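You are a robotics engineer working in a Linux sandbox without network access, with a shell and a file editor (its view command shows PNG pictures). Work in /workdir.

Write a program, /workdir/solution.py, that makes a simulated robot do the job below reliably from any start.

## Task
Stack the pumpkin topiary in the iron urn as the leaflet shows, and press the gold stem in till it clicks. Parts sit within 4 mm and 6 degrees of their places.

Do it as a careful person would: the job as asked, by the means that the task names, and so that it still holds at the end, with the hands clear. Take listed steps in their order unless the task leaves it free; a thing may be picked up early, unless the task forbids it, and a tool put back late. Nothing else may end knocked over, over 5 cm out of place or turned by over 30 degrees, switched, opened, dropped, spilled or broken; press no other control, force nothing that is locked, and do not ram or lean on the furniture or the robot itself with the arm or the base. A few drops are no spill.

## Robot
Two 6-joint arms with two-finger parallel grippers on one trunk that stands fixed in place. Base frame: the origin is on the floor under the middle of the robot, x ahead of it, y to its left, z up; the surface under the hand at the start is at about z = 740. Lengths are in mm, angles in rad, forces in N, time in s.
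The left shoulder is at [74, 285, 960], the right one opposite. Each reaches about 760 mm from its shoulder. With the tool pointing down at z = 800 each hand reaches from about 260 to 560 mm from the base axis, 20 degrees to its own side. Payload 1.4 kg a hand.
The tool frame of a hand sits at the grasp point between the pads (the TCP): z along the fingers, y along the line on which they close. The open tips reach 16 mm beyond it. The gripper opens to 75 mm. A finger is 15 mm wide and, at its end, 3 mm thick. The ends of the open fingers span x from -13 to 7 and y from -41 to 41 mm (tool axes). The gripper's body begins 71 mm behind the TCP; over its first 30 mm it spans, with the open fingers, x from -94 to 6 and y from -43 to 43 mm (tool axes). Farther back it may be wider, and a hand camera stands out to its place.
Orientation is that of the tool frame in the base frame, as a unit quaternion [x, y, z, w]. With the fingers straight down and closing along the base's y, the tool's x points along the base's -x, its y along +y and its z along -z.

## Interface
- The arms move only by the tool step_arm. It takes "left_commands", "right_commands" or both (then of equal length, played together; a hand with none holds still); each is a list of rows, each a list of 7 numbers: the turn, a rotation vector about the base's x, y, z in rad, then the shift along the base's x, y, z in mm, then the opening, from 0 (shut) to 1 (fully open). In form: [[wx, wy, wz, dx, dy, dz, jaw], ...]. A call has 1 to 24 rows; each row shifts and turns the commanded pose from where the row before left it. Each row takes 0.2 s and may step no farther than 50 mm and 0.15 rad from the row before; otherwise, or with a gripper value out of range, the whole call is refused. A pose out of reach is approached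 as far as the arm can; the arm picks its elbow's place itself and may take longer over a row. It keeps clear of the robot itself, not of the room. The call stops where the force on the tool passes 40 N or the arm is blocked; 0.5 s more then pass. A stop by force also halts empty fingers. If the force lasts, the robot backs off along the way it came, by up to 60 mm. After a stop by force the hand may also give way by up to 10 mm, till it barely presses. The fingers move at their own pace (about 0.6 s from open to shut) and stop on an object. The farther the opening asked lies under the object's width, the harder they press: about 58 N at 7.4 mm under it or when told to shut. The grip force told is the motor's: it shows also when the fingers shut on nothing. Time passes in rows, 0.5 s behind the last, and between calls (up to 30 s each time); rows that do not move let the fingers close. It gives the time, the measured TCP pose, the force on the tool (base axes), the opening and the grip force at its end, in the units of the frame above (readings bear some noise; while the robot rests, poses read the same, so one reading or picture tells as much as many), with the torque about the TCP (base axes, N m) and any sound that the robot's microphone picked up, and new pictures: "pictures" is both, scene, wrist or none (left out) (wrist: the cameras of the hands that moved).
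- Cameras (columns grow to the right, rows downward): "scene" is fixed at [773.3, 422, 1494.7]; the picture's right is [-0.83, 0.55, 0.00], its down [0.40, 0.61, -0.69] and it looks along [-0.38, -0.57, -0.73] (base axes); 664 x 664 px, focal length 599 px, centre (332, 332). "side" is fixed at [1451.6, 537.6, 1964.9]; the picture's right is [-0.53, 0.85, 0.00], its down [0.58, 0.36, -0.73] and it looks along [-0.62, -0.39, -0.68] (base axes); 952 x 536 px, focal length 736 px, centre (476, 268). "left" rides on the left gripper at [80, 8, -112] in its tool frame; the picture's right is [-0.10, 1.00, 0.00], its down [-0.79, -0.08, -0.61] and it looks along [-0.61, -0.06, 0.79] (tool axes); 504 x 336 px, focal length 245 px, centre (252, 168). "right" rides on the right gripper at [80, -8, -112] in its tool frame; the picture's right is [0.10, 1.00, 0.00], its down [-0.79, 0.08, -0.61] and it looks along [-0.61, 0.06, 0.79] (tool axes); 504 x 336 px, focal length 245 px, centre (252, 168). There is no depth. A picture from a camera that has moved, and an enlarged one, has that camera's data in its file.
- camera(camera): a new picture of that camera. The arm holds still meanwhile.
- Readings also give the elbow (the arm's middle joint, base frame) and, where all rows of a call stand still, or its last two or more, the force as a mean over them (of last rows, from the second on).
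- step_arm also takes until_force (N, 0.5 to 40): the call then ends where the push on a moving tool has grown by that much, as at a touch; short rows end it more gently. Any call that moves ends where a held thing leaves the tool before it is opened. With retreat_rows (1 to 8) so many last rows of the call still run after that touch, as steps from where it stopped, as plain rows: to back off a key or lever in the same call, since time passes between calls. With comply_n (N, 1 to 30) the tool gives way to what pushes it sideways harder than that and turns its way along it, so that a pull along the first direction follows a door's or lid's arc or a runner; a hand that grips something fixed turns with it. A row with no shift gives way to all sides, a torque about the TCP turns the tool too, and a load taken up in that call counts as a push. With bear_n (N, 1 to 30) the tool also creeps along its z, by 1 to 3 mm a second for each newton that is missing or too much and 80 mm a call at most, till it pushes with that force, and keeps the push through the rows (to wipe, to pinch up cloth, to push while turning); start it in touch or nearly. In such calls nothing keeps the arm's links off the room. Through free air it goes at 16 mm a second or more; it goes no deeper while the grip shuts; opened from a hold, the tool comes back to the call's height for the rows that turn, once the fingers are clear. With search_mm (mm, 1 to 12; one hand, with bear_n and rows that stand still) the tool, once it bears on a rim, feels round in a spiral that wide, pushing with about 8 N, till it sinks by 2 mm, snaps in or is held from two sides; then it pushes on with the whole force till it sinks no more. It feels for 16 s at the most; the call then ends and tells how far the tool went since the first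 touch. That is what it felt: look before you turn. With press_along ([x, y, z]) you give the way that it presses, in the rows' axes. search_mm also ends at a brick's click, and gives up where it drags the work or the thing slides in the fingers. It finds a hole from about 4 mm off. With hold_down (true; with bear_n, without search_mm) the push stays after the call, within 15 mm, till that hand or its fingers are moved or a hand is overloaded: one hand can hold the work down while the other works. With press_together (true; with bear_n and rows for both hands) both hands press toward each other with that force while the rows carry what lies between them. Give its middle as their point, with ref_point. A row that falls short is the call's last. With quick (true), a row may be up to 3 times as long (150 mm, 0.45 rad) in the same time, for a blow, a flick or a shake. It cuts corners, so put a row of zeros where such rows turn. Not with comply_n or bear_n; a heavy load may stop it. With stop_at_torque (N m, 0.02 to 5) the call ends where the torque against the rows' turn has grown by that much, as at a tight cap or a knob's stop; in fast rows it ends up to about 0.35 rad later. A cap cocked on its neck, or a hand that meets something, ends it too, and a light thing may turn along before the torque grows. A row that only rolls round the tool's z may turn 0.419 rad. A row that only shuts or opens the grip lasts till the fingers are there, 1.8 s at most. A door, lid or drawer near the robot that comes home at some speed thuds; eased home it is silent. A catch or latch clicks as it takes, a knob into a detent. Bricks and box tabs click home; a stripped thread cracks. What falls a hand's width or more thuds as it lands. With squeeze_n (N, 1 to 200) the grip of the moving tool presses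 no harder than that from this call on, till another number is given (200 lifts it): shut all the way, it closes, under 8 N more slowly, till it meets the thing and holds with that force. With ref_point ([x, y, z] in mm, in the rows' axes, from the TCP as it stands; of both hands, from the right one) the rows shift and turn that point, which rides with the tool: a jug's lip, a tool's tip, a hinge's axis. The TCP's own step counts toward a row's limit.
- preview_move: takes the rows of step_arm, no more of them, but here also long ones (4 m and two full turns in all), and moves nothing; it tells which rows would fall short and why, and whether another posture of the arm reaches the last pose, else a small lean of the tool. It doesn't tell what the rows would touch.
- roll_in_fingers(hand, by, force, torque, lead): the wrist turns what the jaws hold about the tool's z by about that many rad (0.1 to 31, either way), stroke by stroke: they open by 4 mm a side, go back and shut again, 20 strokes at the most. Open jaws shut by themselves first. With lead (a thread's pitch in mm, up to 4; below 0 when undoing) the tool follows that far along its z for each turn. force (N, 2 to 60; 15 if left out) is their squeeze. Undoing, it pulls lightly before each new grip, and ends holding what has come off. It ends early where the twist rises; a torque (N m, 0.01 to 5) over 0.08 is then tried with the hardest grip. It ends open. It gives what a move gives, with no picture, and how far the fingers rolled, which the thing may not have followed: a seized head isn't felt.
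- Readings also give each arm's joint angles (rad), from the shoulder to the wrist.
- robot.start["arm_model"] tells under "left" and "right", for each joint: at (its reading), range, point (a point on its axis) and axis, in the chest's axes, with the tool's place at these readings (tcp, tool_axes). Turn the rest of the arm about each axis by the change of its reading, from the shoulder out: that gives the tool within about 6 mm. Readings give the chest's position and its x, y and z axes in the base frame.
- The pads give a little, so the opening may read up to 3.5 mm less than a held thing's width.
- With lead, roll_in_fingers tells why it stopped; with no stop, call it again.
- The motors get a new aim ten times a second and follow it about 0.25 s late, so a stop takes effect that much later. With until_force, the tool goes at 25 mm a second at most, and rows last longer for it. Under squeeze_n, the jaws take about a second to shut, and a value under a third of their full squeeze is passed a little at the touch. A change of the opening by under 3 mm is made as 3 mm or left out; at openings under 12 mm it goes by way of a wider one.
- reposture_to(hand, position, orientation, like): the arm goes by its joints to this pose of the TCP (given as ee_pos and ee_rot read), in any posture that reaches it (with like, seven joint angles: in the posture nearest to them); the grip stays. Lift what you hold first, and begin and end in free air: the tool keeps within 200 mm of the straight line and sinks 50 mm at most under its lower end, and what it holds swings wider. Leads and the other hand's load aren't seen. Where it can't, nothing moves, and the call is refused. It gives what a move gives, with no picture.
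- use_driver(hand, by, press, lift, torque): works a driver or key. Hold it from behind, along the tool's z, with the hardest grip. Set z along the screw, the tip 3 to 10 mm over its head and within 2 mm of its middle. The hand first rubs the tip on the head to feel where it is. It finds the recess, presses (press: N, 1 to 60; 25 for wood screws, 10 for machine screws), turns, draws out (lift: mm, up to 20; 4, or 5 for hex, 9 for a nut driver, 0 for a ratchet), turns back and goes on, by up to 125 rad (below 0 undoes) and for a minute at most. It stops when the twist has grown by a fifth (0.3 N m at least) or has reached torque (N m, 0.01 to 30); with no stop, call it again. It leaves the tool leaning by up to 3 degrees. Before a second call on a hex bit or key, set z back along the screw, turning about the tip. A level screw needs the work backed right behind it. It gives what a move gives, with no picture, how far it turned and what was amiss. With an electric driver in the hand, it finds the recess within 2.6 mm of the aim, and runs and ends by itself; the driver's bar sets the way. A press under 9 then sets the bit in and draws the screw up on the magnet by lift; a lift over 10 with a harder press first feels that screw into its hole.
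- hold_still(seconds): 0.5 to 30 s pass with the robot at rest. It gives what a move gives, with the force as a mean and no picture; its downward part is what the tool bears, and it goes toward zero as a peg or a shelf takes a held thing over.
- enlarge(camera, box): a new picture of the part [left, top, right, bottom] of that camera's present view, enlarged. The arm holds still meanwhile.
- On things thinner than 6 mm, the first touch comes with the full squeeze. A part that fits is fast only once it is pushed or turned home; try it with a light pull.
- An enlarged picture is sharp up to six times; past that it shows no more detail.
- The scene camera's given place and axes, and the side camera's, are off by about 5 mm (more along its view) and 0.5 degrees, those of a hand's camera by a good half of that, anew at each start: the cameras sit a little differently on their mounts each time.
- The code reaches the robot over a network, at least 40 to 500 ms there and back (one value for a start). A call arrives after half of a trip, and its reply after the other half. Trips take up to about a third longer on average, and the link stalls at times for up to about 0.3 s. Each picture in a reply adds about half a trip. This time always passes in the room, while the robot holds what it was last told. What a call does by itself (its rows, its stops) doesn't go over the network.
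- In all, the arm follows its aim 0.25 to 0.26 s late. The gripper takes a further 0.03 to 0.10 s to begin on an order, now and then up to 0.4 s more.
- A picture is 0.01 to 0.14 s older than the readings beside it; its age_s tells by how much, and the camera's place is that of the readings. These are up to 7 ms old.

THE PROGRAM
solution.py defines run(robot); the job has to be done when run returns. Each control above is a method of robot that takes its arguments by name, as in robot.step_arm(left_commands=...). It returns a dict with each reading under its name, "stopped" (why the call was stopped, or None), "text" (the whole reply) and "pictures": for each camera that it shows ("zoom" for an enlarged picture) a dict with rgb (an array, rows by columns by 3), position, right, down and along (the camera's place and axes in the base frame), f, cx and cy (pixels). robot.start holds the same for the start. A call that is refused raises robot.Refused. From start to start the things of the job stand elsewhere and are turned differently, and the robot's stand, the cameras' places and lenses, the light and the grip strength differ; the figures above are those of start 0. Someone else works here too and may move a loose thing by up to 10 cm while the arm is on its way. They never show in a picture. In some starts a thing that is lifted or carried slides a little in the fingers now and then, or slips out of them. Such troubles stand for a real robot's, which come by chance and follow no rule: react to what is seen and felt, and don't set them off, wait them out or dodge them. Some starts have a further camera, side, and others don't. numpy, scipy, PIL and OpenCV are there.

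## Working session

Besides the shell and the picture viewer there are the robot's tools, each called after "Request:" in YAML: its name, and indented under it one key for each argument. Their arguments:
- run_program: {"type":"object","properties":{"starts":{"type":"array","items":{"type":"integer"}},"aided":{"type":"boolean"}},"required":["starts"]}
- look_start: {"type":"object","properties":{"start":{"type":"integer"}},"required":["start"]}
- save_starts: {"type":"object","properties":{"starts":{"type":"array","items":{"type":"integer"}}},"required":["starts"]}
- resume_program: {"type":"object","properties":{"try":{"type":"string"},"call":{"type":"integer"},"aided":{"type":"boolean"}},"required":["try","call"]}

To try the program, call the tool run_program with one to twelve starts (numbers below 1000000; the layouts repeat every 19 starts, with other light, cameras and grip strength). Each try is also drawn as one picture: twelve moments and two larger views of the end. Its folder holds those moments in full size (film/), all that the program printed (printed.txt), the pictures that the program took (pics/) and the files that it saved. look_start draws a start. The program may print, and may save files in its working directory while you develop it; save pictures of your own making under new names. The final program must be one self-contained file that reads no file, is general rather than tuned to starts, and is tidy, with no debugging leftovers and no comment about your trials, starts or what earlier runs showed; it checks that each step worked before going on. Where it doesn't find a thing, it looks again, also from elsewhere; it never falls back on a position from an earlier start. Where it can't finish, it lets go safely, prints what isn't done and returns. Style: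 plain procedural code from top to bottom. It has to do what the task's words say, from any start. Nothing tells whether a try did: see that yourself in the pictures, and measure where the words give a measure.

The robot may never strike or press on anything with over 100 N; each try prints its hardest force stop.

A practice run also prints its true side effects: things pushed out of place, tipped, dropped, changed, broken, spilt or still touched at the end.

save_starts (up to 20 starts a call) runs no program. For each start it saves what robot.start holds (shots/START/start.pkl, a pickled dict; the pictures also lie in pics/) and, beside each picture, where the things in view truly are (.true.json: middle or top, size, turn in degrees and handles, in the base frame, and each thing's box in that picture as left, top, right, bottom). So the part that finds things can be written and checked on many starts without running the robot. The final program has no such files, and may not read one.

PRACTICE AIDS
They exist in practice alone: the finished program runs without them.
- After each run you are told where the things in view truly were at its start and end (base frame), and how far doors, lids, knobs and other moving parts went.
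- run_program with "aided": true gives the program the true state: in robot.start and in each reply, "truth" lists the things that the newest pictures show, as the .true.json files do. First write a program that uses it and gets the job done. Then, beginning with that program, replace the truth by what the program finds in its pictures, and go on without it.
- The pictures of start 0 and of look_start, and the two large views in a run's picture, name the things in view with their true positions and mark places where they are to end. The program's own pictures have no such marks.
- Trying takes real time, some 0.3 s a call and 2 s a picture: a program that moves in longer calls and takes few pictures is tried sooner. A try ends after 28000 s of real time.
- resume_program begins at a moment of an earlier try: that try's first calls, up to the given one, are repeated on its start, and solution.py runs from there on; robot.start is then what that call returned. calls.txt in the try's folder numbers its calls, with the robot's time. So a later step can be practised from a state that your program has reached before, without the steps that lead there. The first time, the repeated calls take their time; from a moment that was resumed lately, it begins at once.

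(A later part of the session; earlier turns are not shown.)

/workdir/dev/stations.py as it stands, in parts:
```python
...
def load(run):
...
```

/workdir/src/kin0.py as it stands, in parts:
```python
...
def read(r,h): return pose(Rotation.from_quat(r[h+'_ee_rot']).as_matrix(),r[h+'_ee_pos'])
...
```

```bash
cd /workdir && ls runs/036_start10408 && head -c 2500 runs/036_start10408/calls.txt
```

```text
calls.txt
film
film.png
pics
printed.txt
solution.py
1 0.2 s camera
2 0.8 s camera
3 1.3 s camera
4 1.8 s camera
5 3.4 s enlarge
6 4.2 s enlarge
7 4.9 s enlarge
8 5.6 s enlarge
9 6.4 s enlarge
10 7.1 s enlarge
11 7.8 s enlarge
12 8.6 s enlarge
13 9.3 s enlarge
14 10.1 s enlarge
15 10.6 s enlarge
16 11.2 s enlarge
17 16.9 s step_arm
18 22.0 s step_arm
19 22.4 s camera
20 23.1 s enlarge
21 24.0 s enlarge
22 27.7 s step_arm
23 28.0 s camera
24 31.4 s step_arm
25 35.1 s step_arm
26 35.5 s camera
27 39.8 s step_arm
28 40.2 s camera
29 40.9 s camera
30 41.8 s enlarge
31 55.4 s step_arm
32 57.8 s step_arm
33 63.5 s step_arm
34 63.8 s enlarge
35 65.8 s step_arm
36 66.8 s step_arm
37 67.2 s enlarge
38 69.2 s step_arm
39 70.2 s step_arm
40 71.3 s step_arm
41 72.3 s step_arm
42 73.4 s step_arm
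43 74.4 s step_arm
44 76.6 s step_arm
45 80.0 s step_arm
46 81.7 s step_arm
47 82.8 s step_arm
48 84.6 s step_arm
49 88.6 s step_arm
50 93.9 s step_arm
51 95.2 s step_arm
52 95.5 s enlarge
53 96.1 s enlarge
54 98.2 s step_arm
55 99.2 s step_arm
56 100.3 s step_arm
57 101.3 s step_arm
58 102.4 s step_arm
59 103.5 s step_arm
60 103.8 s enlarge
61 104.5 s enlarge
62 106.0 s step_arm
63 107.1 s step_arm
64 108.1 s step_arm
65 109.2 s step_arm
66 110.3 s step_arm
67 111.3 s step_arm
68 112.3 s step_arm
69 113.6 s step_arm
70 114.8 s step_arm
71 116.1 s step_arm
72 117.4 s step_arm
73 118.7 s step_arm
74 119.9 s step_arm
75 121.1 s step_arm
76 122.4 s step_arm
77 123.7 s step_arm
78 124.9 s step_arm
79 126.2 s step_arm
80 127.5 s step_arm
81 128.7 s step_arm
82 129.8 s step_arm
83 131.7 s step_arm
84 133.9 s step_arm
85 135.0 s step_arm
86 135.3 s enlarge
87 135.9 s enlarge
88 139.5 s step_arm
89 141.7 s step_arm
90 145.4 s step_arm
91 145.7 s enlarge
92 147.6 s step_arm
93 147.9 s enlarge
94 149.8 s step_arm
95 150.9 s step_arm
96 153.1 s step_arm
97 154.6 s step_arm
98 156.6 s step_arm
99 157.6 s step_arm
100 162.7 s step_arm
101 163.9 s step_arm
102 164.2 s enlarge
103 165.0 s enlarge
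104 167.0 s step_arm
105 168.1 s step_arm
106 169.1 s step_arm
107 170.2 s step_arm
108 171.3 s step_arm
109 171.6 s enlarge
110 172.3 s enlarge
111 174.1 s step_arm
112 175.1 s step_arm
113 176.1 s step_arm
114 177.1 s step_arm
115 178.4 s step_arm
116 179.7 s step_arm
117 180.9 s step_arm
118 182.3 s step_arm
119 183.5 s step_arm
120 184.7 s step_arm
121 186.0 s step_arm
122 187.2 s step_arm
123 188.4 s step_arm
124 189.7 s step_arm
125 190.8 s step_arm
126 191.9 s step_arm
127 192.9 s step_arm
128 194.0 s step_arm
129 195.0 s step_arm
130 196.1 s st
```

View /workdir/runs/036_start10408/film.png

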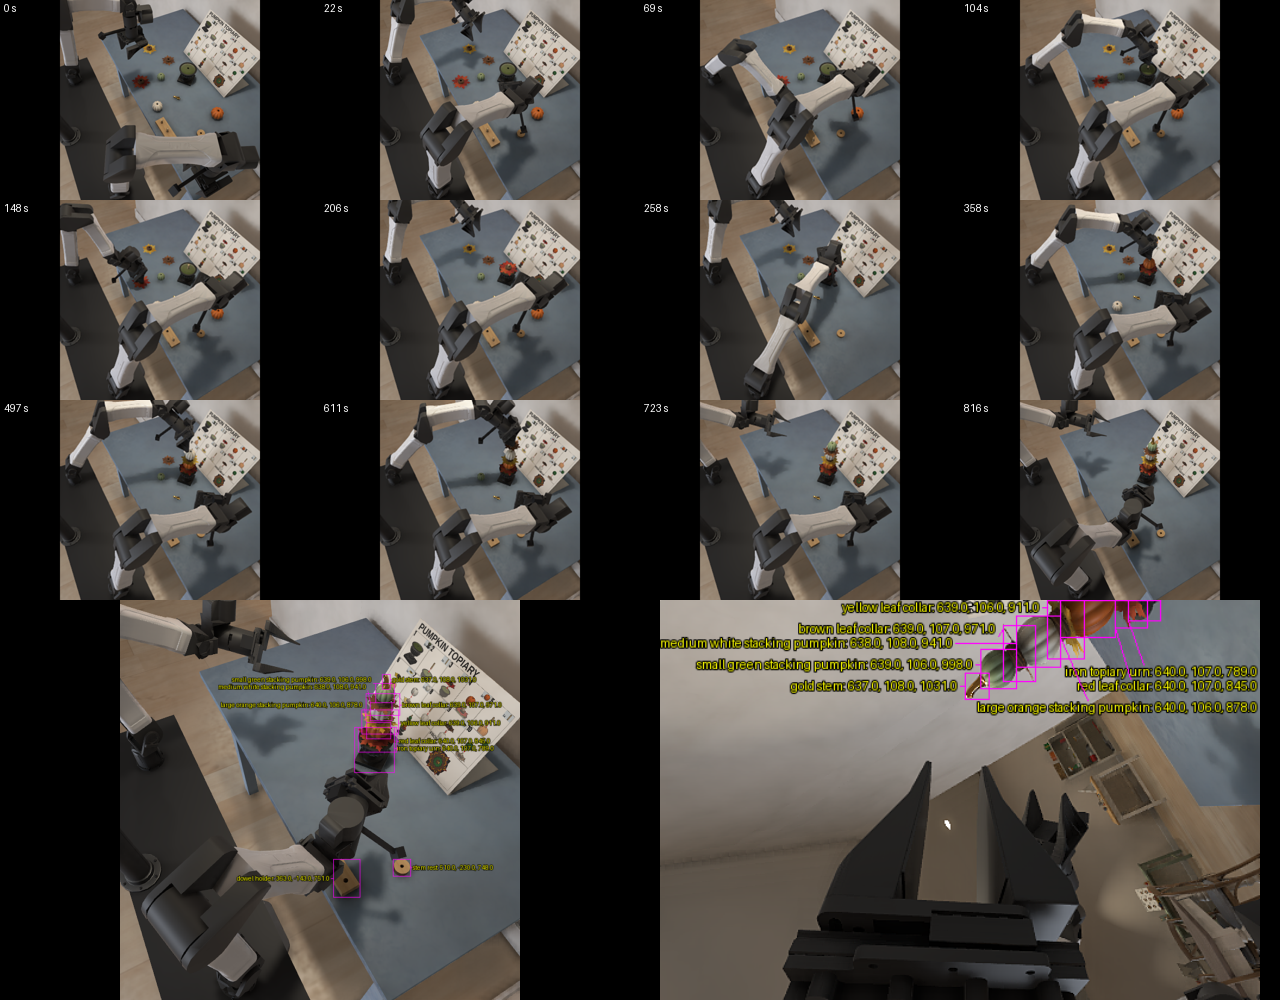

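```bash
cd /workdir && cat parts/8_job.py
```

```text
# ---------------------------------------------------------------- the job

# The leaflet's steps: each part, and the height of its place over the urn's foot.
STACK = (("middle dowel", 79.5), ("red collar", 98), ("orange pumpkin", 112),
         ("second dowel", 145.5), ("yellow collar", 164), ("white pumpkin", 178),
         ("third dowel", 205.5), ("brown collar", 224), ("green pumpkin", 238), ("gold stem", 278))
ON_TABLE = ("red collar", "yellow collar", "orange pumpkin", "urn", "white pumpkin",
            "green pumpkin", "brown collar", "dowel holder", "stem rest")
TABLE_MIDDLE = np.array([450.0, 0.0, TABLE])


def fixed_cameras():
    return [camera for camera in lenses if camera not in SIDE]


def watch(hand, target, keep_off, ahead=()):
    """Bring an arm to a high posture on its own side, with its camera on the target."""
    return any(travel(hand, joints) for joints in viewpoints(hand, target, keep_off, ahead)[:5])


def stack_parts():
    return ["urn"] + [name for name in found() if parents[name] == "urn"]


def stack_top():
    """The highest thing of the stack, and the middle of its top."""
    tops = [(name, carry(where(name), [(0, 0, extent(name)[2])])[0]) for name in stack_parts()]
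    return max(tops, key=lambda entry: entry[1][Z])


def rest(hand, ahead=()):
    """Take an arm out of the other one's way, to where it watches the stack."""
    target = stack_top()[1] if "urn" in poses else TABLE_MIDDLE
    return (watch(hand, target, 190, ahead) or watch(hand, target, 110, ahead)
            or watch(hand, TABLE_MIDDLE + (0, 400 * SIDE[hand], 0), 0, ahead))


def move_arm(hand, tool):
    """Bring the tool to a pose far off; if the other arm is in the way, that one goes first."""
    goal, other = joints_for(hand, tool), OTHER[hand]
    if not np.isfinite(goal).all():
        return False
    ahead = np.linspace(read_joints(hand), goal, 7)[3:]
    balls = arm_balls(other, FULL_OPENING)
    if clearances(other, read_joints(other)[None], balls, ([], claim(hand, ahead)))[1].min() < 25:
        rest(other, ahead)
    return travel(hand, goal)


def search_for(names, cameras, ways=resting_poses):
    """Seek these things in a whole picture of each camera; returns those still missing."""
    for camera in cameras:
        if any(name not in poses for name in names):
            picture = snapshot(camera)
            sight_all(picture)
            for name in names:
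                if name not in poses:
                    seek(picture, name, ways)
    return [name for name in names if name not in poses]


def search_around(names, rounds, ways=resting_poses):
    """Go on seeking with the hands' cameras on ever other parts of the table."""
    for _ in range(rounds):
        for hand in SIDE:
            if any(name not in poses for name in names) and held(hand) is None:
                aside = random.uniform((-220, -60, 0), (120, 400, 0)) * (1, SIDE[hand], 1)
                watch(hand, TABLE_MIDDLE + aside, 0)
                search_for(names, [hand, "scene"], ways)
                rest(hand)
    return [name for name in names if name not in poses]


def find_stack(before):
    """The urn is sought by its moss; once that is covered, seek the stack near where it was."""
    assume("urn", before, None, doubt(30, 0.15, 0.15, 12))
    parts = stack_parts()
    return any([look(camera, *parts, margin=100) & set(parts) for camera in lenses])


def stand_in_holder(name, hole):
    assume(name, shift(hole, 0, 6), "dowel holder", doubt(0.4, 0.3, 1.0, 0.1))


def find_in_holder(name):
    """Look for a dowel in those holes of the holder that no other one is known to fill."""
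    filled = [poses[other][X, 3] for other in found() if parents[other] == "dowel holder"]
    for hole in HOLES.values():
        if all(abs(hole - x) > 20 for x in filled):
            stand_in_holder(name, hole)
            if cross_check("left", name)[name] > 1:
                return True
            del poses[name]
    return False


def find_again(name, cameras):
    """Seek a thing that isn't where it was; of the turns that look alike it keeps the nearest."""
    before = where(name) if name in found() else None
    poses.pop(name, None)
    if search_for([name], cameras + fixed_cameras()):
        return find_stack(before) if name == "urn" else name in DOWELS and find_in_holder(name)
    if before is not None and kind(name) in ("urn", "holder"):
        period = SYMMETRY[kind(name)]
        turn = heading(before) - heading(poses[name])
        poses[name] = poses[name] @ spin(Z, period * np.round(turn / period))
    return True


def survey():
    """Find the things, and get to know the arms' errors by them."""
    pictures = {camera: snapshot(camera) for camera in lenses}
    for hand in SIDE:
        sight(pictures[hand], TOOL[hand])
    places = leaflet_places()
    evidence = sum(leaflet_evidence(picture, places) for picture in pictures.values())
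    assume("leaflet", places[evidence.argmax()], None, doubt(1, 1, 1, 1))
    for name in ON_TABLE:
        seek(pictures["scene"], name)
    for hand in SIDE:
        sight_all(pictures[hand])
    for hand in SIDE:
        rest(hand)
    search_for(ON_TABLE, fixed_cameras())
    for hand in SIDE:
        watch(hand, TABLE_MIDDLE + (-40, 170 * SIDE[hand], 0), 60)
        picture = snapshot(hand)
        sight(picture, TOOL[hand])
        sight_all(picture)
        for name in ON_TABLE:
            if name not in poses:
                seek(picture, name)
        rest(hand)
    search_for(ON_TABLE, list(lenses))
    search_around(ON_TABLE, 1)
    missing = search_around([name for name in ON_TABLE if name != "stem rest"], 4)
    for name, hole in HOLES.items():
        stand_in_holder(name, hole)
    # The stem is small and much like wood, so it is sought once all else is accounted for.
    missing += search_around(search_for(["gold stem"], fixed_cameras() + list(SIDE)), 4)
    if not missing:
        now["area"] = ConvexHull([where(name)[:2, 3] for name in found()])
    return missing


def place_of(height):
    """A place on the stack: upright, over the middle of what is now its top."""
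    urn, top = where("urn"), stack_top()[1]
    return pose(urn[:3, :3], np.r_[top[:2], urn[Z, 3] + height])


def entry_of(name, height):
    """How far a part goes down from where it first meets the stack."""
    top = max(below + extent(part)[2] for part, below in (("urn", 0), *STACK) if below < height)
    return top - height - extent(name)[1]


def plan_either_way(name, height, thing, turn):
    """Plan for a part with a thing in two poses that look alike; the thing keeps the better."""
    plans = []
    for frame in (poses[thing], poses[thing] @ turn):
        poses[thing] = frame
        plans.append((best_plan(name, place_of(height), entry_of(name, height)), frame))
    plan, poses[thing] = min(plans, key=lambda entry: entry[0][0])
    return plan


def still_there(hand, loose, *aims):
    """Whether a close or else a whole picture shows a loose thing, or what stands in it."""
    group = {name for name in found() if loose in (name, parents[name])}
    return bool(look(hand, *aims) & group or sight_all(snapshot(hand)) & group)


def pick(hand, name, grasp):
    """Come over a thing, check that it is still there, grip it and lift it."""
    def station(number):
        return pick_stations(name, where(name) @ grasp)[number]

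    set_jaw(hand, open_width(name))
    if not move_arm(hand, station(2)):
        return False
    # A dowel in the holder may be hidden by the fingers; then the holder tells where it is.
    loose = "dowel holder" if parents[name] == "dowel holder" else name
    if not still_there(hand, loose, name, loose):
        find_again(loose, [hand])
        return False
    if not reach(hand, station(2), 4) or not reach(hand, station(1), 2):
        return False
    if not (still_there(hand, loose, name) and has_room(hand, name, station(0))
            and reach(hand, station(0))):
        reach(hand, station(2), 3)
        return False
    support, draw = parents[name], draw_for(name)
    set_jaw(hand, 0, squeeze_n=60 if kind(name) == "stem" else 40)
    send(hand, [STILL] * 3)
    hand_over(name, TOOL[hand])
    if not holding(hand):
        let_go(hand, name, support)
        del poses[name]
        return False
    grip = grasp[:3, 3] + grasp[:3, 2] * 8
    poses[name][Y, 3] -= carry(poses[name], [grip])[0, Y]
    loosen(name, freedom(name) * (0.8 if kind(name) == "stem" else 0.35))
    if support:
        loosen(support, doubt(1, 0, 0, 1))
    if draw:
        before = where(TOOL[hand])
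        reach(hand, shift(draw) @ before, 2)
        poses[support][:2, 3] += gap(before, where(TOOL[hand]))[:2]
        loosen(support, doubt(3, 0, 0, 8))
    _, over, away = pick_stations(name, where(TOOL[hand]))
    if support:
        reach(hand, over, 1.5)
    reach(hand, away, 3)
    return holding(hand)


def lay_down(hand, name, spot, drop=0.0):
    """Put what the hand holds on the table; it may be let go a little above it."""
    if not move_arm(hand, tool_for(name, spot, drop + 30)) or not holding(hand):
        return False
    loosen(name, freedom(name) / 2)
    look(hand, name)
    if not reach(hand, tool_for(name, spot, drop + 8), 2):
        return False
    lower(hand, name, shift(0, 0, drop) @ spot, -9)
    if not holding(hand):
        return False
    let_go(hand, name, None)
    settled = pose(spot[:3, :3], np.r_[poses[name][:2, 3], spot[Z, 3]])
    assume(name, settled, None, np.minimum(resting_poses(name)[1], doubt(4.5, 0.7, 6, 10)))
    look(hand, name)
    return True


def sink(hand):
    """Bring the hand as low as it can go straight down, short of the table and of other things."""
    tools = shift(0, 0, -np.arange(0.0, 500, 4)) @ where(TOOL[hand])
    joints = joints_for(hand, tools)
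    balls = np.r_[arm_balls(hand, FULL_OPENING), load_balls(hand)]
    centres, room = clearances(hand, joints, balls, surroundings(hand))
    room = np.minimum(room, centres[..., Z] - balls[:, 4] - TABLE).min(1)
    free = (room > 3) & (spare(joints) > 0)
    reach(hand, tools[max(free.argmin() - 1, 0)], 3)


def put_aside(hand):
    """Free a hand of what it holds, if it can be done on a free spot; else forget where that is."""
    name = held(hand)
    send(hand, [STILL] * 4)
    for drop in (0, 0, 4, 4, 12, 30):
        if holding(hand):
            spots = free_spots(name, 400)
            far = norm(spots[:, :3, 3] - where(name)[:3, 3], axis=1) / 300
            cost, seat = placing_costs(hand, name, inv(poses[name])[None],
                                       (shift(0, 0, drop) @ spots, far), 16, obstacles(name))
            if np.isfinite(cost[0]) and lay_down(hand, name, shift(0, 0, -drop) @ seat[0], drop):
                return
    if holding(hand):
        rest(hand)
        sink(hand)
    del poses[name]
    set_jaw(hand, FULL_OPENING)


def cross_check(hand, *names):
    """Look at these things till two cameras have shown each; counts the views of all things."""
    views = Counter()
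    for camera in [hand, OTHER[hand]] + fixed_cameras():
        if any(views[name] < 2 for name in names):
            views.update(look(camera, *names))
    return views


def line_up(hand, name, height):
    """Hold a part just over its place, by what the cameras show; returns its seat, or None."""
    base, entry, clearance = stack_top()[0], entry_of(name, height), 14
    for _ in range(4):
        frames, penalties = seats_at(name, place_of(height), lax=True)
        penalties = penalties + [0.3 * norm(gap(where(name), frame)[3:]) for frame in frames]
        cost, seat = placing_costs(hand, name, inv(poses[name])[None], (frames, penalties), entry,
                                   obstacles(name, base))
        if not np.isfinite(cost[0]):
            return None
        turn, tool = inv(place_of(height)) @ seat[0], tool_for(name, seat[0], entry + clearance)
        step = gap(where(TOOL[hand]), tool)
        if norm(step[:3]) + 150 * norm(step[3:]) > 30:
            move_arm(hand, tool)
        if not holding(hand) or not reach(hand, tool, 2 if clearance > 5 else 1):
            return None
        loosen(name, freedom(name) * (0.5 if clearance > 5 else 0.15))
        views = cross_check(hand, name, base)
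        # A dowel may be hidden by the part over it; then the rest of the stack tells where it is.
        if not any(views[part] for part in (stack_parts() if base in DOWELS else [base])):
            find_again("urn", [OTHER[hand]])
            return None
        if not views[name]:
            return None
        miss = gap(where(name), place_of(height) @ turn)
        if clearance <= 5 and norm(miss[:2]) < 2.5 and norm(miss[3:]) < 3 * DEG:
            break
        clearance = 5 if norm(miss[:2]) < 7 and norm(miss[3:]) < 5 * DEG else 14
    return place_of(height) @ turn


def unsettle():
    """A touch may shift and turn whatever is on the stack."""
    loosen("urn", doubt(0.3, 0, 0, 0.3))
    for name in found():
        if parents[name] == "urn":
            loosen(name, freedom(name) * (0.9, 0.9, 0.2, 0.4, 0.4, 0.5))


def centre(hand, name, *seats):
    """Bring a part that is on the stack onto the urn's axis, so that the play doesn't add up.

    It is turned as the first of these seats that the arm can reach.
    """
    for seat in seats:
        tool = tool_for(name, shift(*(where("urn") - seat)[:2, 3]) @ seat, 0.8)
        if spare(joints_for(hand, tool)) > 0:
            reach(hand, tool, 0.6)
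            return


def centre_top(hand, seat):
    """Once the stem has clicked in, the top pumpkin moves with it: set both straight."""
    stem, pumpkin = "gold stem", "green pumpkin"
    under = shift(0, 0, -extent(pumpkin)[2]) @ spin(Z, heading(relative(pumpkin, stem)[0]))
    assume(pumpkin, under, stem, doubt(0.2, 0.2, 0.3, 3))
    for _ in range(2):
        loosen(stem, freedom(stem) / 2)
        if cross_check(hand, stem, pumpkin)[pumpkin] < 2 or misfit(stem, STACK[-1][1]) < 0.3:
            return
        centre(hand, stem, upright(where(stem), seat[Z, 3]), seat,
               shift(0, 0, -height_over(stem, seat)) @ where(stem))
        unsettle()


def insert(hand, name, height):
    """Set a held part on the stack; if it doesn't go down all the way, lift it and aim anew."""
    stem, entry = kind(name) == "stem", entry_of(name, height)
    for _ in range(5):
        if not holding(hand) or (stem and now[hand + "_opening"] > grip_width(name) + 1):
            break
        seat = line_up(hand, name, height)
        if seat is None or not reach(hand, tool_for(name, seat, entry + 3.5), 0.6):
            continue
        now["clicked"] = False
        lower(hand, name, seat, entry)
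        if stem:
            press(hand, name, seat)
        unsettle()
        if now["clicked"] if stem else holding(hand) and height_over(name, seat) < 2.5:
            centre_top(hand, seat) if stem else centre(hand, name, seat)
            let_go(hand, name, "urn")
            poses[name] = upright(poses[name], height)
            loosen(name, doubt(0.5, 1.0, 1.5, 2))
            return True
        reach(hand, shift(0, 0, entry + 12 - height_over(name, seat)) @ where(TOOL[hand]), 3)
    return False


def misfit(name, height):
    """How far a part is from its place, as a share of the 4 mm and 6 degrees allowed."""
    frame = relative(name, "urn")[0]
    return max(norm(frame[:3, 3] - (0, 0, height)) / 4, lean(frame) / (6 * DEG))


def watch_stack():
    """Keep both hands' cameras on the stack as it grows."""
    for hand in SIDE:
        points = carry(inv(where(hand)), stack_top()[1] + [(0, 0, -20), (0, 0, 50)])
        if not in_view(lenses[hand], project(lenses[hand], points), 25).all():
            rest(hand)


def recover(name, height):
    """Seek a lost part: lying on the table, fallen into its place, or leaning on something."""
    if not find_again(name, list(SIDE)):
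        assume(name, shift(0, 0, height), "urn", doubt(1, 2, 3, 15))
        if cross_check("left", name)[name] > 1:
            return True
        del poses[name]
        if search_around([name], 2) and search_around([name], 4, propped_poses):
            return False
    for camera in lenses:
        look(camera, name, margin=30)
    return True


def move_part(name, height):
    """Take a part to its place, or to where it can be taken better; True if it was stacked."""
    watch_stack()
    if lying_dowel(name):
        plan = plan_either_way(name, height, name, shift(0, 0, extent(name)[2]) @ spin(X, np.pi))
    else:
        plan = best_plan(name, place_of(height), entry_of(name, height))
    cost, hand, grasp, spot = plan
    if not np.isfinite(cost):
        for hand in SIDE:
            rest(hand)
            sight_all(snapshot(hand))
        if parents[name] is None:
            del poses[name]
        return False
    moved = pick(hand, name, grasp) and (insert(hand, name, height) if spot is None
                                         else lay_down(hand, name, spot))
    if not moved:
        now["failed"].setdefault((hand, name), []).append(grasp)
    if held(hand):
        put_aside(hand)
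    stacked = moved and spot is None
    unseen = stacked and not cross_check(hand, name)[name]
    rest(hand)
    if unseen and kind(name) != "stem" and not cross_check(hand, name)[name]:
        del poses[name]
    return stacked


def add_part(name, height):
    """Bring one part to its place, and see that it sits there."""
    allowed, stem = 0.75, kind(name) == "stem"
    for _ in range(12):
        if "dowel holder" not in poses and not find_again("dowel holder", list(SIDE)):
            if search_around(["dowel holder"], 3):
                return False
        if name not in poses and not recover(name, height):
            return False
        if parents[name] == "urn" and not stem:
            if misfit(name, height) < allowed:
                return True
            allowed = min(allowed + 0.15, 1)
        if move_part(name, height) and stem:
            return True
    return False


def run(robot):
    begin(robot)
    missing = survey()
    if missing:
        print("Not done: nothing is stacked, as these were not found:", ", ".join(missing))
        return
    # The urn's foot is square: count as its front the side that suits the stem best.
    plan_either_way(*STACK[-1], "urn", spin(Z, 90 * DEG))
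    for number, (name, height) in enumerate(STACK):
        if not add_part(name, height):
            print("Not done:", ", ".join(part for part, _ in STACK[number:]))
            return
    shown = {name: height for name, height in STACK if name not in DOWELS}
    for camera in lenses:
        look(camera, "urn", *shown)
    askew = [name for name, height in shown.items() if misfit(name, height) > 1]
    if askew:
        print("Not done: the stem has clicked in, but these sit askew:", ", ".join(askew))
    else:
        print("The topiary is stacked and the stem has clicked in.")
```

```bash
cd /workdir && for d in runs/036_* runs/034_start199 runs/03[45]_start204 runs/03[45]_start215; do [ -d $d ] && echo "$d: $(awk '$4=="camera"{printf "%s(%ds) ", $1, $2}' $d/calls.txt)"; done; ls runs/036_start10408/pics | head -30; ls runs/036_start10408/pics | wc -l; ls runs/036_start10408/film
```

```text
runs/036_start10408: 1(0s) 2(0s) 3(1s) 4(1s) 19(22s) 23(28s) 26(35s) 28(40s) 29(40s) 
runs/036_start11721: 1(0s) 2(0s) 3(1s) 4(1s) 18(19s) 22(22s) 25(26s) 28(33s) 30(37s) 
runs/036_start1217: 1(0s) 2(0s) 3(0s) 4(1s) 17(19s) 20(25s) 22(28s) 
runs/036_start13034: 1(0s) 2(0s) 3(0s) 4(0s) 19(16s) 22(20s) 25(26s) 27(28s) 
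runs/036_start14347: 1(0s) 2(0s) 3(0s) 4(0s) 17(15s) 20(20s) 22(24s) 266(309s) 267(309s) 
runs/036_start2530: 1(0s) 2(0s) 3(0s) 4(0s) 17(19s) 20(27s) 22(30s) 
runs/036_start304: 1(0s) 2(0s) 3(0s) 4(0s) 17(18s) 20(24s) 22(27s) 
runs/036_start3843: 1(0s) 2(0s) 3(0s) 4(1s) 18(18s) 19(18s) 22(21s) 25(27s) 27(31s) 29(32s) 71(107s) 72(108s) 135(200s) 
runs/036_start5156: 1(0s) 2(0s) 3(0s) 4(0s) 21(16s) 27(18s) 30(21s) 33(27s) 35(31s) 
runs/036_start6469: 1(0s) 2(0s) 3(1s) 4(1s) 17(21s) 20(28s) 22(31s) 344(494s) 345(494s) 
runs/036_start7782: 1(0s) 2(0s) 3(0s) 4(0s) 20(15s) 26(17s) 33(21s) 37(27s) 42(32s) 45(33s) 49(34s) 52(35s) 57(40s) 60(43s) 
runs/036_start9095: 1(0s) 2(0s) 3(1s) 4(1s) 18(19s) 21(22s) 24(26s) 27(32s) 29(36s) 
runs/034_start199: 1(0s) 2(0s) 3(1s) 4(1s) 17(21s) 20(27s) 22(30s) 132(197s) 133(198s) 134(198s) 
runs/035_start204: 1(0s) 2(0s) 3(0s) 16(18s) 19(24s) 21(27s) 132(177s) 
runs/035_start215: 1(0s) 2(0s) 3(0s) 18(14s) 21(17s) 25(23s) 30(27s) 33(29s) 37(30s) 40(31s) 300(339s) 
000_left.json
000_left.png
000_right.json
000_right.png
000_scene.json
000_scene.png
000_side.json
000_side.png
001_scene.json
001_scene.png
002_right.json
002_right.png
003_left.json
003_left.png
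004_side.json
004_side.png
005_zoom.json
005_zoom.png
006_zoom.json
006_zoom.png
007_zoom.json
007_zoom.png
008_zoom.json
008_zoom.png
010_zoom.json
010_zoom.png
011_zoom.json
011_zoom.png
012_zoom.json
012_zoom.png
268
00_0s.png
01_22s.png
02_69s.png
03_104s.png
04_148s.png
05_206s.png
06_258s.png
07_358s.png
08_497s.png
09_611s.png
10_723s.png
11_816s.png
```

```bash
cd /workdir && cat > dev/around.py <<'E'
import sys, glob, os, json
from PIL import Image, ImageDraw
run, out = sys.argv[1], sys.argv[2]
lo, hi = int(sys.argv[3]), int(sys.argv[4])
calls=[l.split() for l in open(f'runs/{run}/calls.txt')]
pic_calls=[c for c in calls if c[3] in('camera','enlarge')]
files=sorted(f for f in glob.glob(f'runs/{run}/pics/*.png') if not os.path.basename(f).startswith('000'))
print(len(pic_calls),len(files), files[-1])
print(open(files[20][:-4]+'.json').read()[:600])
sel=[(c,f) for c,f in zip(pic_calls,files) if lo<=int(c[0])<=hi]
W=320
sheet=Image.new('RGB',(W*5,W*((len(sel)+4)//5)))
for i,(c,f) in enumerate(sel):
    im=Image.open(f).convert('RGB'); im.thumbnail((W,W))
    ImageDraw.Draw(im).text((2,2),f'{c[0]} {c[1]}s {os.path.basename(f)}',fill=(255,255,0))
    sheet.paste(im,((i%5)*W,(i//5)*W))
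sheet.save(out)
E
python3 dev/around.py 036_start14347 dev/a14347.png 245 300; python3 dev/around.py 036_start3843 dev/a3843.png 45 150;python3 dev/around.py 036_start6469 dev/a6469.png 320 375; ls runs/036_start14347/pics/*_{left,right,scene,side}.png runs/036_start3843/pics/*_{left,right,scene,side}.png runs/036_start6469/pics/*_{left,right,scene,side}.png
```

```text
127 127 runs/036_start14347/pics/547_zoom.png
{"position": [246.9, 406.0, 991.4], "right": [0.8137, 0.1237, 0.5681], "down": [-0.5244, -0.2659, 0.809], "along": [0.2511, -0.9561, -0.1514], "f": 596.3, "cx": 300.7, "cy": 409.0, "age_s": 0.039}
140 140 runs/036_start3843/pics/567_zoom.png
{"position": [44.6, 1145.7, 1641.2], "right": [-0.914, -0.4056, 0.0], "down": [-0.2489, 0.5608, -0.7896], "along": [0.3203, -0.7217, -0.6136], "f": 912.2, "cx": 332.0, "cy": 332.0, "age_s": 0.039}
125 125 runs/036_start6469/pics/570_zoom.png
{"position": [207.0, 320.1, 973.7], "right": [0.8721, 0.4886, -0.0268], "down": [0.0351, -0.0079, 0.9993], "along": [0.4881, -0.8725, -0.0241], "f": 512.2, "cx": 253.0, "cy": 351.3, "age_s": 0.026}
runs/036_start14347/pics/000_left.png
runs/036_start14347/pics/000_right.png
runs/036_start14347/pics/000_scene.png
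runs/036_start14347/pics/000_side.png
runs/036_start14347/pics/001_scene.png
runs/036_start14347/pics/002_right.png
runs/036_start14347/pics/003_left.png
runs/036_start14347/pics/004_side.png
runs/036_start14347/pics/019_left.png
runs/036_start14347/pics/023_right.png
runs/036_start14347/pics/025_scene.png
runs/036_start14347/pics/300_right.png
runs/036_start14347/pics/301_right.png
runs/036_start3843/pics/000_left.png
runs/036_start3843/pics/000_right.png
runs/036_start3843/pics/000_scene.png
runs/036_start3843/pics/000_side.png
runs/036_start3843/pics/001_scene.png
runs/036_start3843/pics/002_right.png
runs/036_start3843/pics/003_left.png
runs/036_start3843/pics/004_side.png
runs/036_start3843/pics/020_scene.png
runs/036_start3843/pics/021_side.png
runs/036_start3843/pics/024_left.png
runs/036_start3843/pics/028_right.png
runs/036_start3843/pics/031_scene.png
runs/036_start3843/pics/033_side.png
runs/036_start3843/pics/085_left.png
runs/036_start3843/pics/086_left.png
runs/036_start3843/pics/159_left.png
runs/036_start6469/pics/000_left.png
runs/036_start6469/pics/000_right.png
runs/036_start6469/pics/000_scene.png
runs/036_start6469/pics/000_side.png
runs/036_start6469/pics/001_scene.png
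runs/036_start6469/pics/002_right.png
runs/036_start6469/pics/003_left.png
runs/036_start6469/pics/004_side.png
runs/036_start6469/pics/020_left.png
runs/036_start6469/pics/024_right.png
runs/036_start6469/pics/026_scene.png
runs/036_start6469/pics/386_left.png
runs/036_start6469/pics/387_left.png
```

View /workdir/dev/a14347.png

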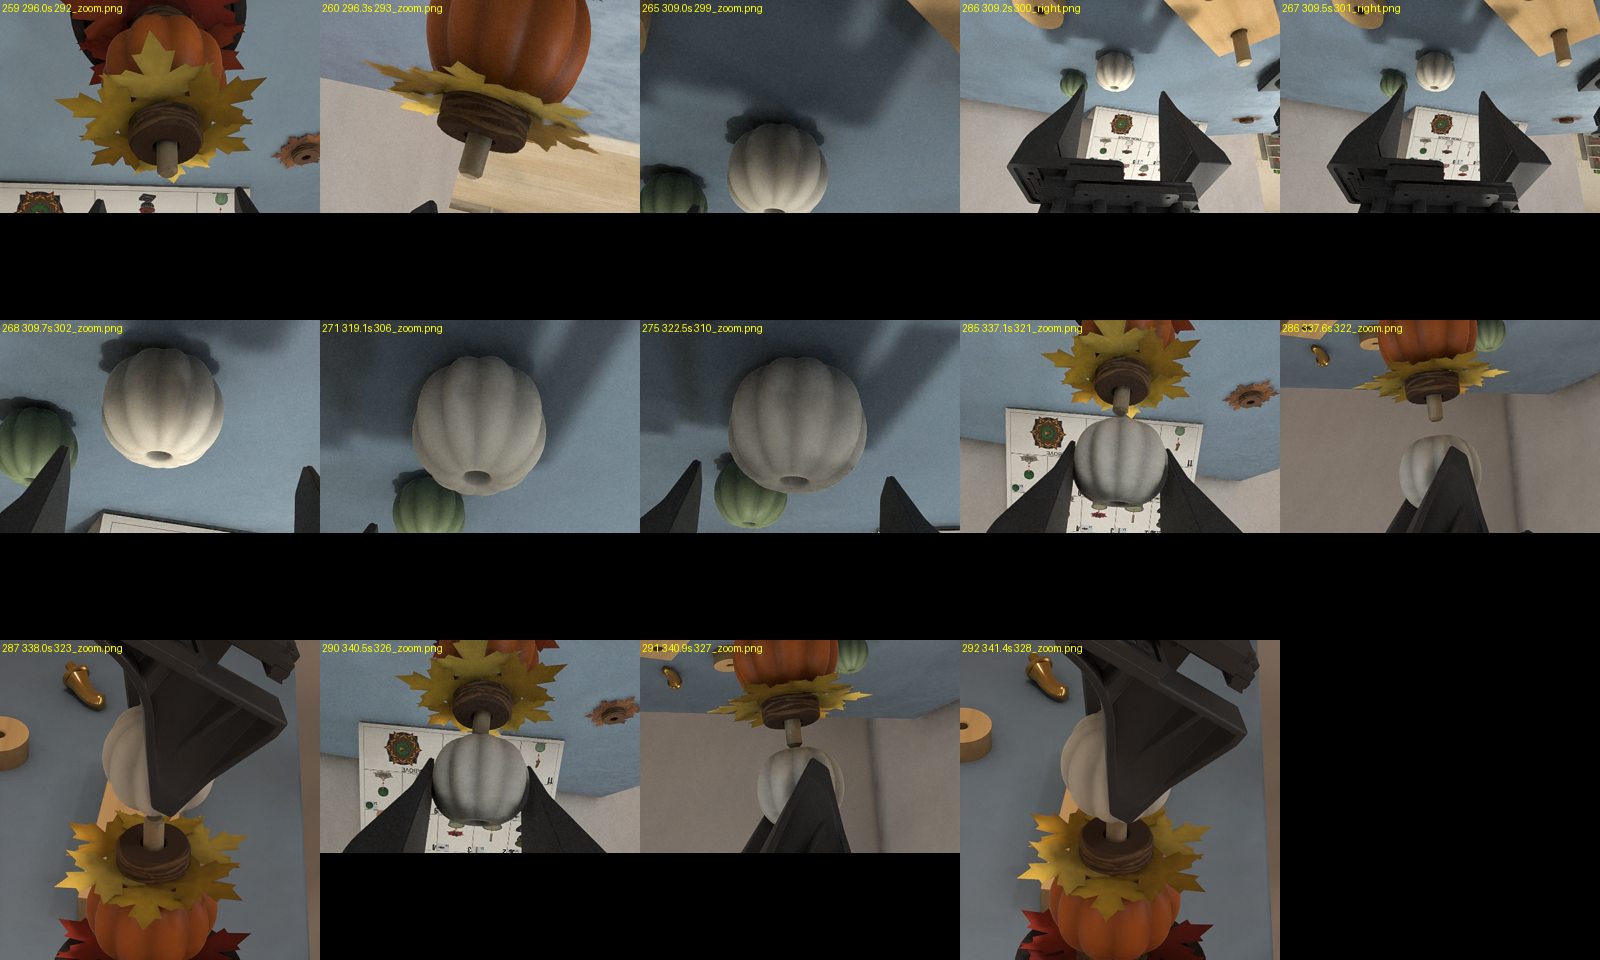

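View /workdir/dev/a3843.png

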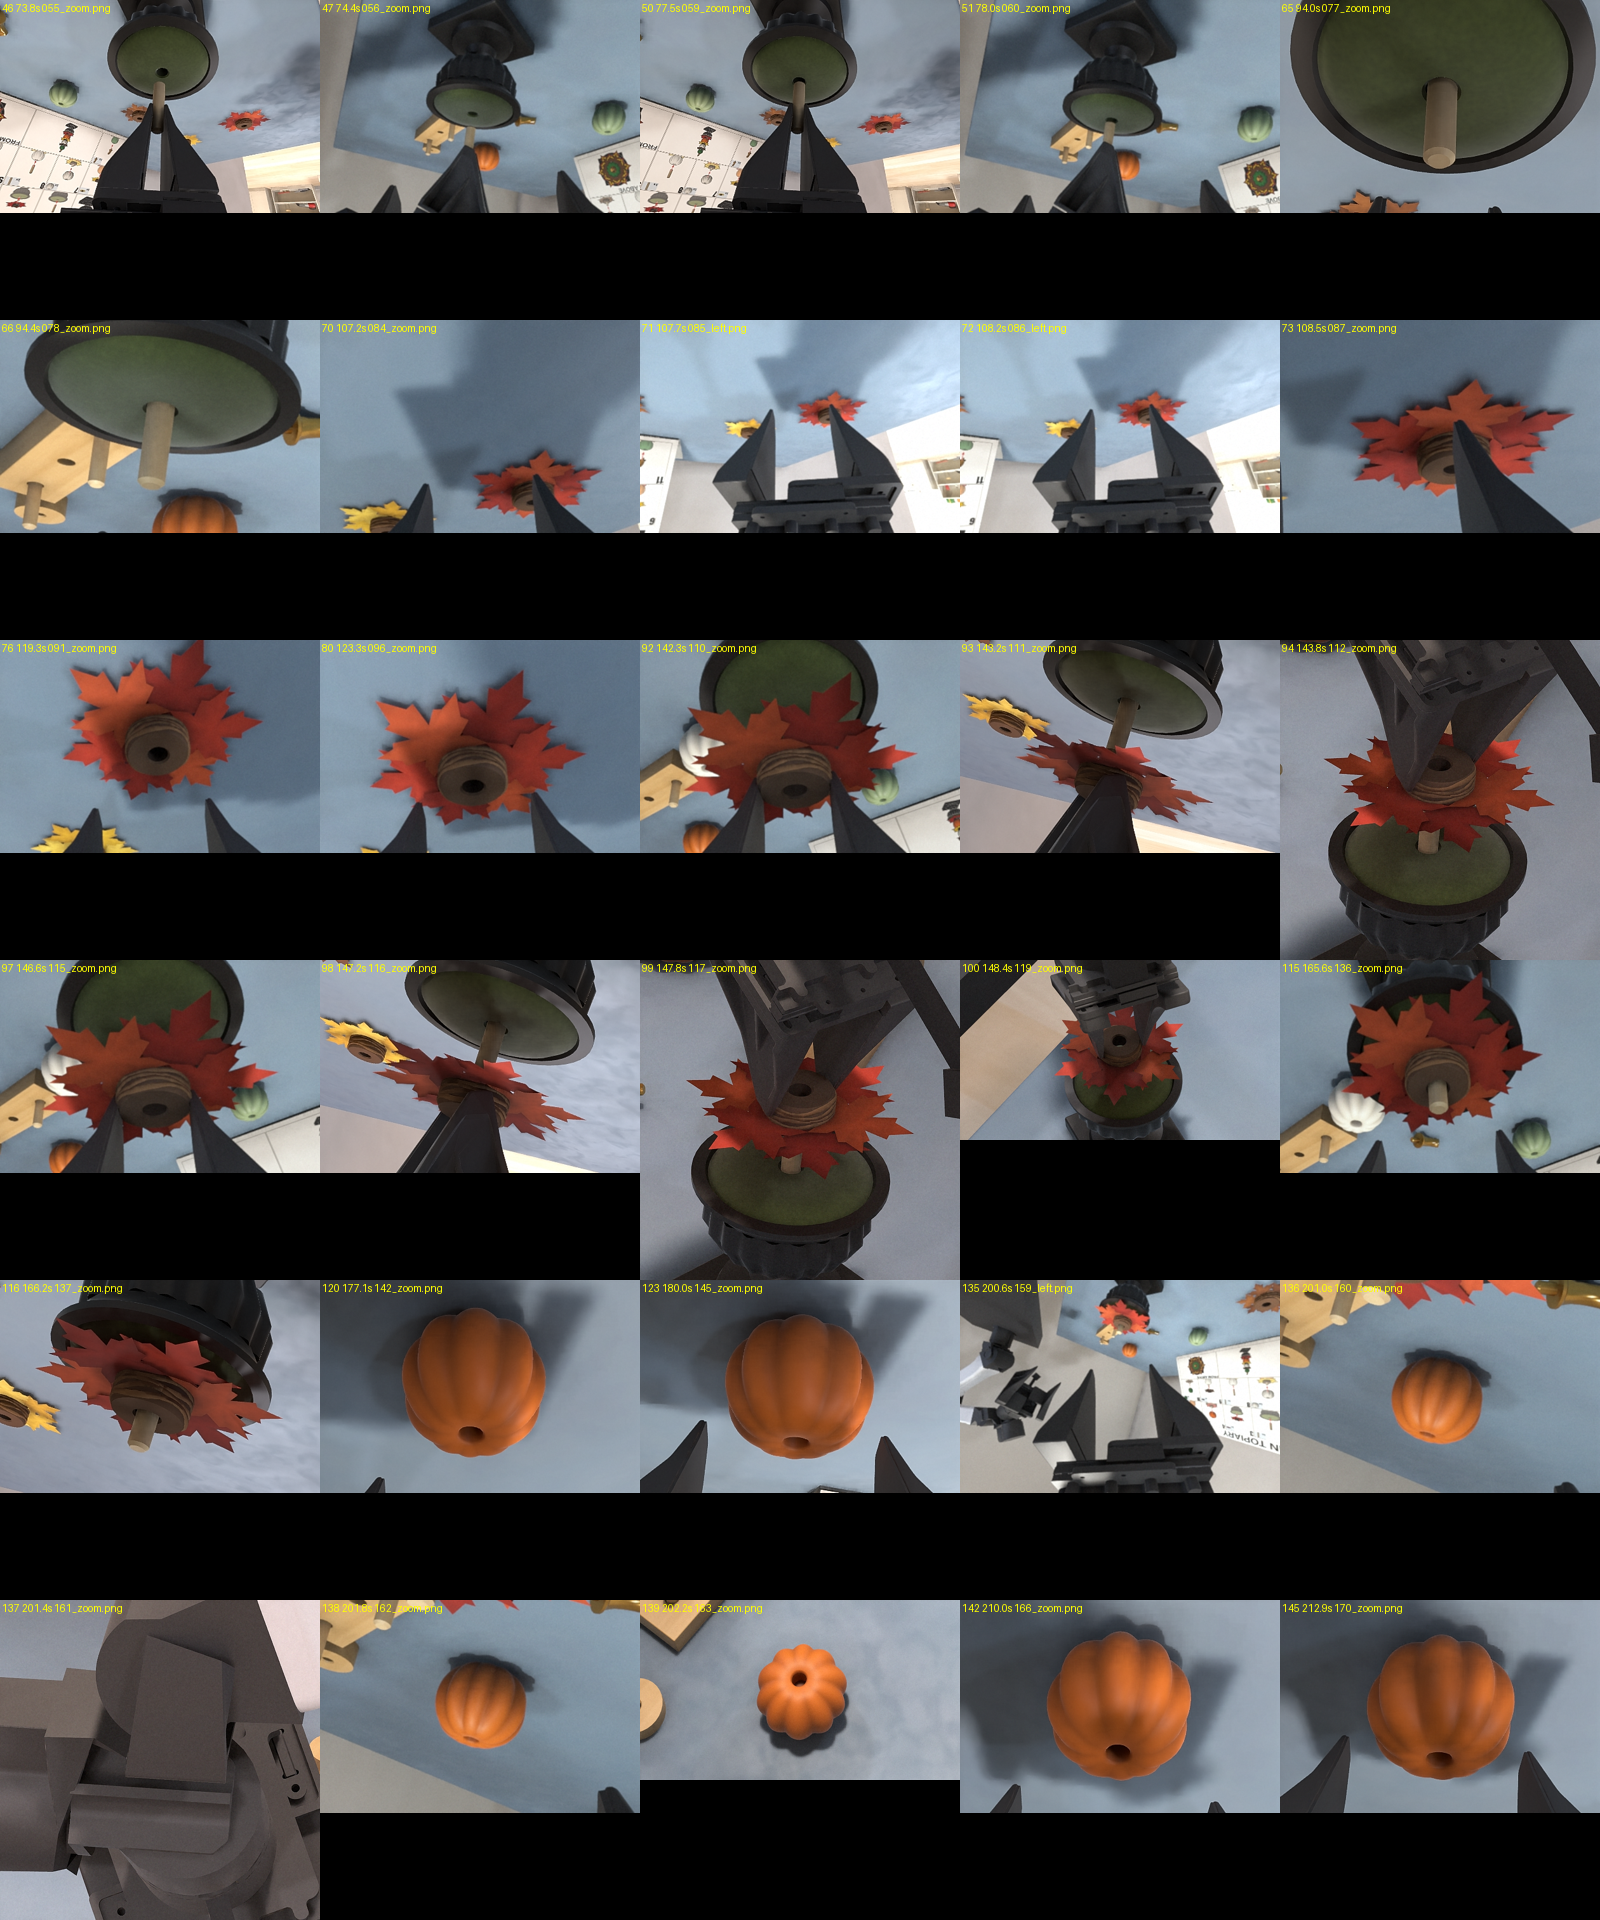

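View /workdir/dev/a6469.png

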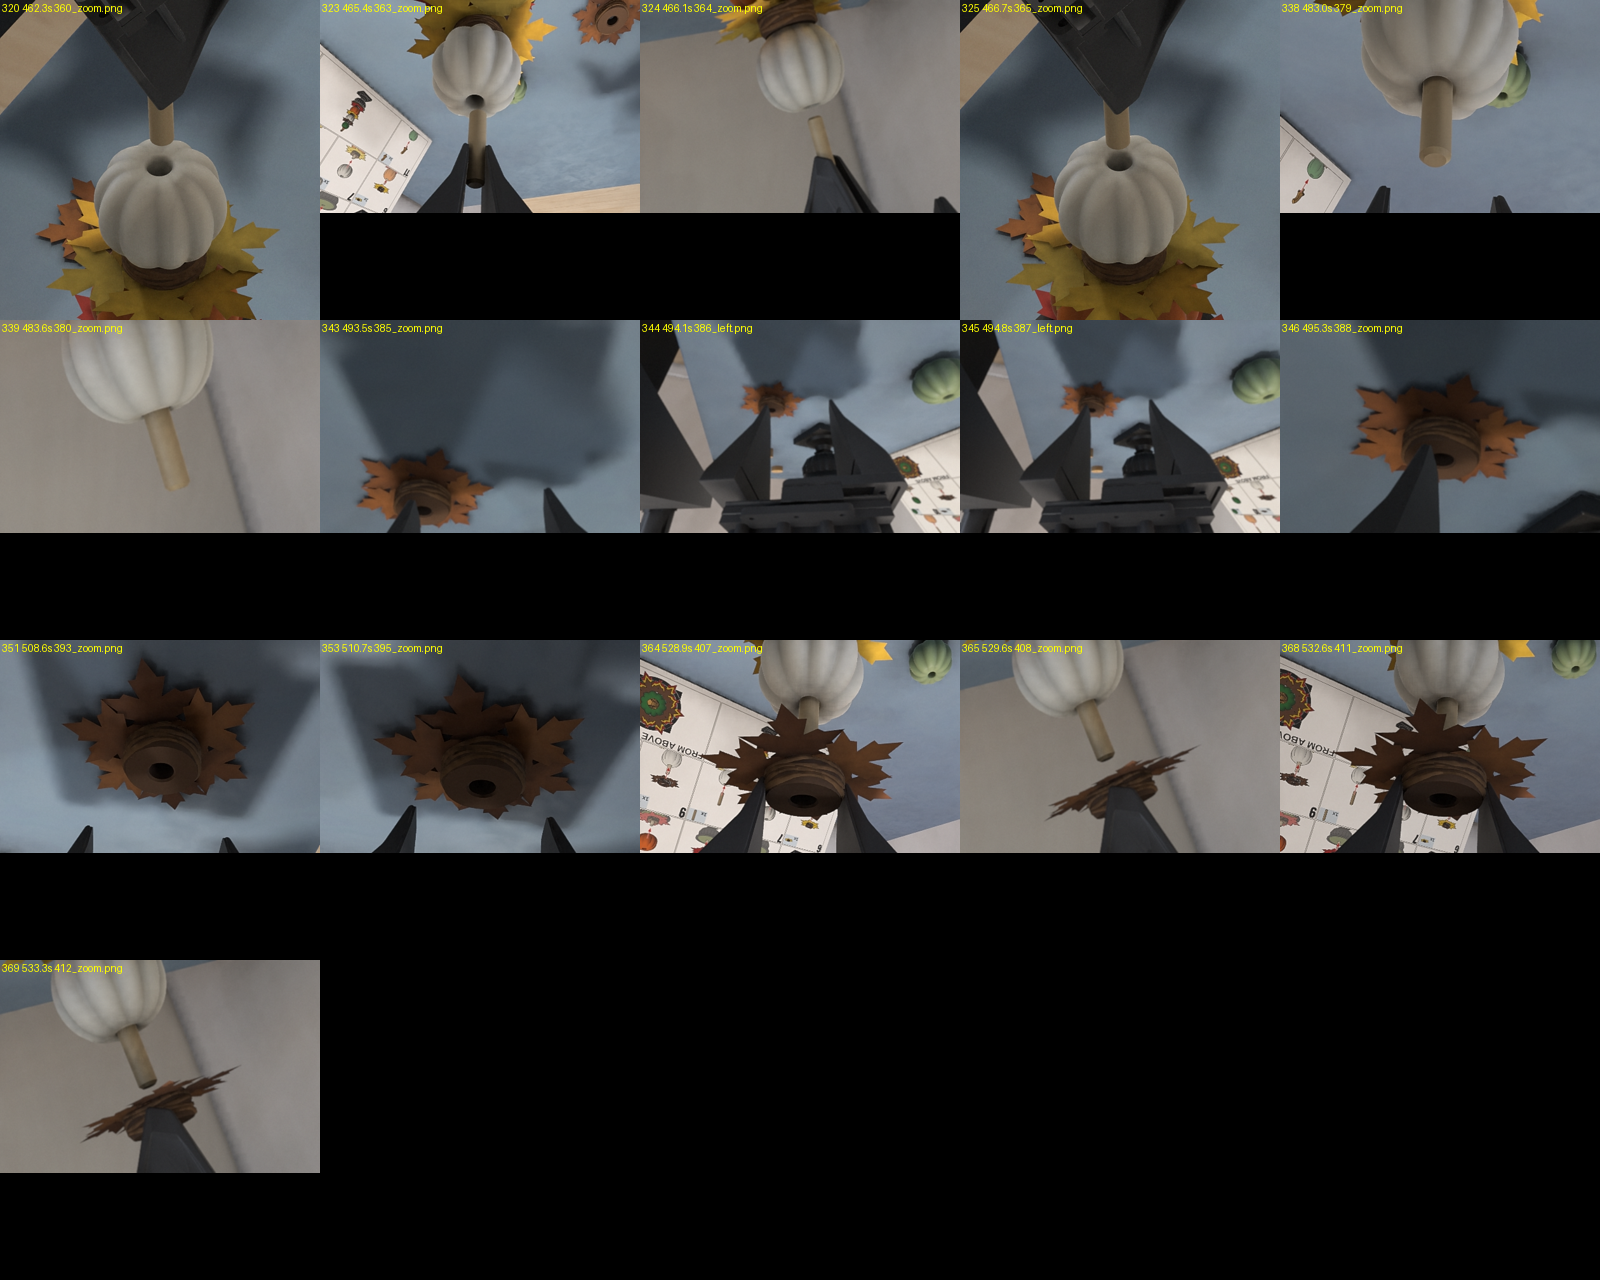

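```bash
cd /workdir && sed -n 118,158p runs/036_start3843/calls.txt | paste - - ; echo; sed -n 115,135p runs/035_start204/calls.txt | paste - -; grep -n -i -B3 -A3 "left the\|slip\|lost\|leaves" runs/035_start204/printed.txt | head -40; python3 - <<'E'
import json,numpy as np
for n in ('142','145','166','170'):
    j=json.load(open(f'/workdir/runs/036_start3843/pics/{n}_zoom.json')); print(n,j['position'],j['along'])
E
ls runs/036_start3843/film; cmp solution.py runs/036_start3843/solution.py && echo same file
```

```text
118 172.4 s step_arm	119 176.9 s step_arm
120 177.1 s enlarge	121 178.9 s step_arm
122 179.8 s step_arm	123 180.0 s enlarge
124 181.8 s step_arm	125 182.7 s step_arm
126 183.5 s step_arm	127 184.5 s step_arm
128 185.4 s step_arm	129 187.5 s step_arm
130 188.8 s step_arm	131 192.2 s step_arm
132 193.7 s step_arm	133 195.8 s step_arm
134 200.4 s step_arm	135 200.6 s camera
136 201.0 s enlarge	137 201.4 s enlarge
138 201.8 s enlarge	139 202.2 s enlarge
140 208.7 s step_arm	141 209.8 s step_arm
142 210.0 s enlarge	143 211.8 s step_arm
144 212.7 s step_arm	145 212.9 s enlarge
146 214.7 s step_arm	147 215.7 s step_arm
148 216.6 s step_arm	149 217.5 s step_arm
150 218.3 s step_arm	151 219.3 s step_arm
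152 220.2 s step_arm	153 222.2 s step_arm
154 223.5 s step_arm	155 225.8 s step_arm
156 226.7 s step_arm	157 229.2 s step_arm
158 233.5 s step_arm	

115 154.4 s step_arm	116 154.5 s enlarge
117 155.7 s step_arm	118 157.3 s step_arm
119 157.5 s enlarge	120 159.2 s step_arm
121 160.1 s step_arm	122 160.9 s step_arm
123 161.7 s step_arm	124 162.6 s step_arm
125 164.4 s step_arm	126 165.7 s step_arm
127 167.7 s step_arm	128 169.1 s step_arm
129 171.1 s step_arm	130 176.7 s step_arm
131 177.7 s step_arm	132 177.8 s camera
133 178.2 s enlarge	134 178.5 s enlarge
135 178.8 s enlarge	
142 [388.2, -241.3, 888.7] [0.8668, 0.3125, -0.3887]
145 [390.9, -245.8, 856.9] [0.8629, 0.3185, -0.3921]
166 [398.4, -155.3, 900.9] [0.7863, -0.3747, -0.4911]
170 [401.3, -153.6, 870.0] [0.7795, -0.3934, -0.4875]
00_0s.png
01_31s.png
02_62s.png
03_99s.png
04_128s.png
05_188s.png
06_235s.png
07_328s.png
08_407s.png
09_561s.png
10_659s.png
11_740s.png
same file
```

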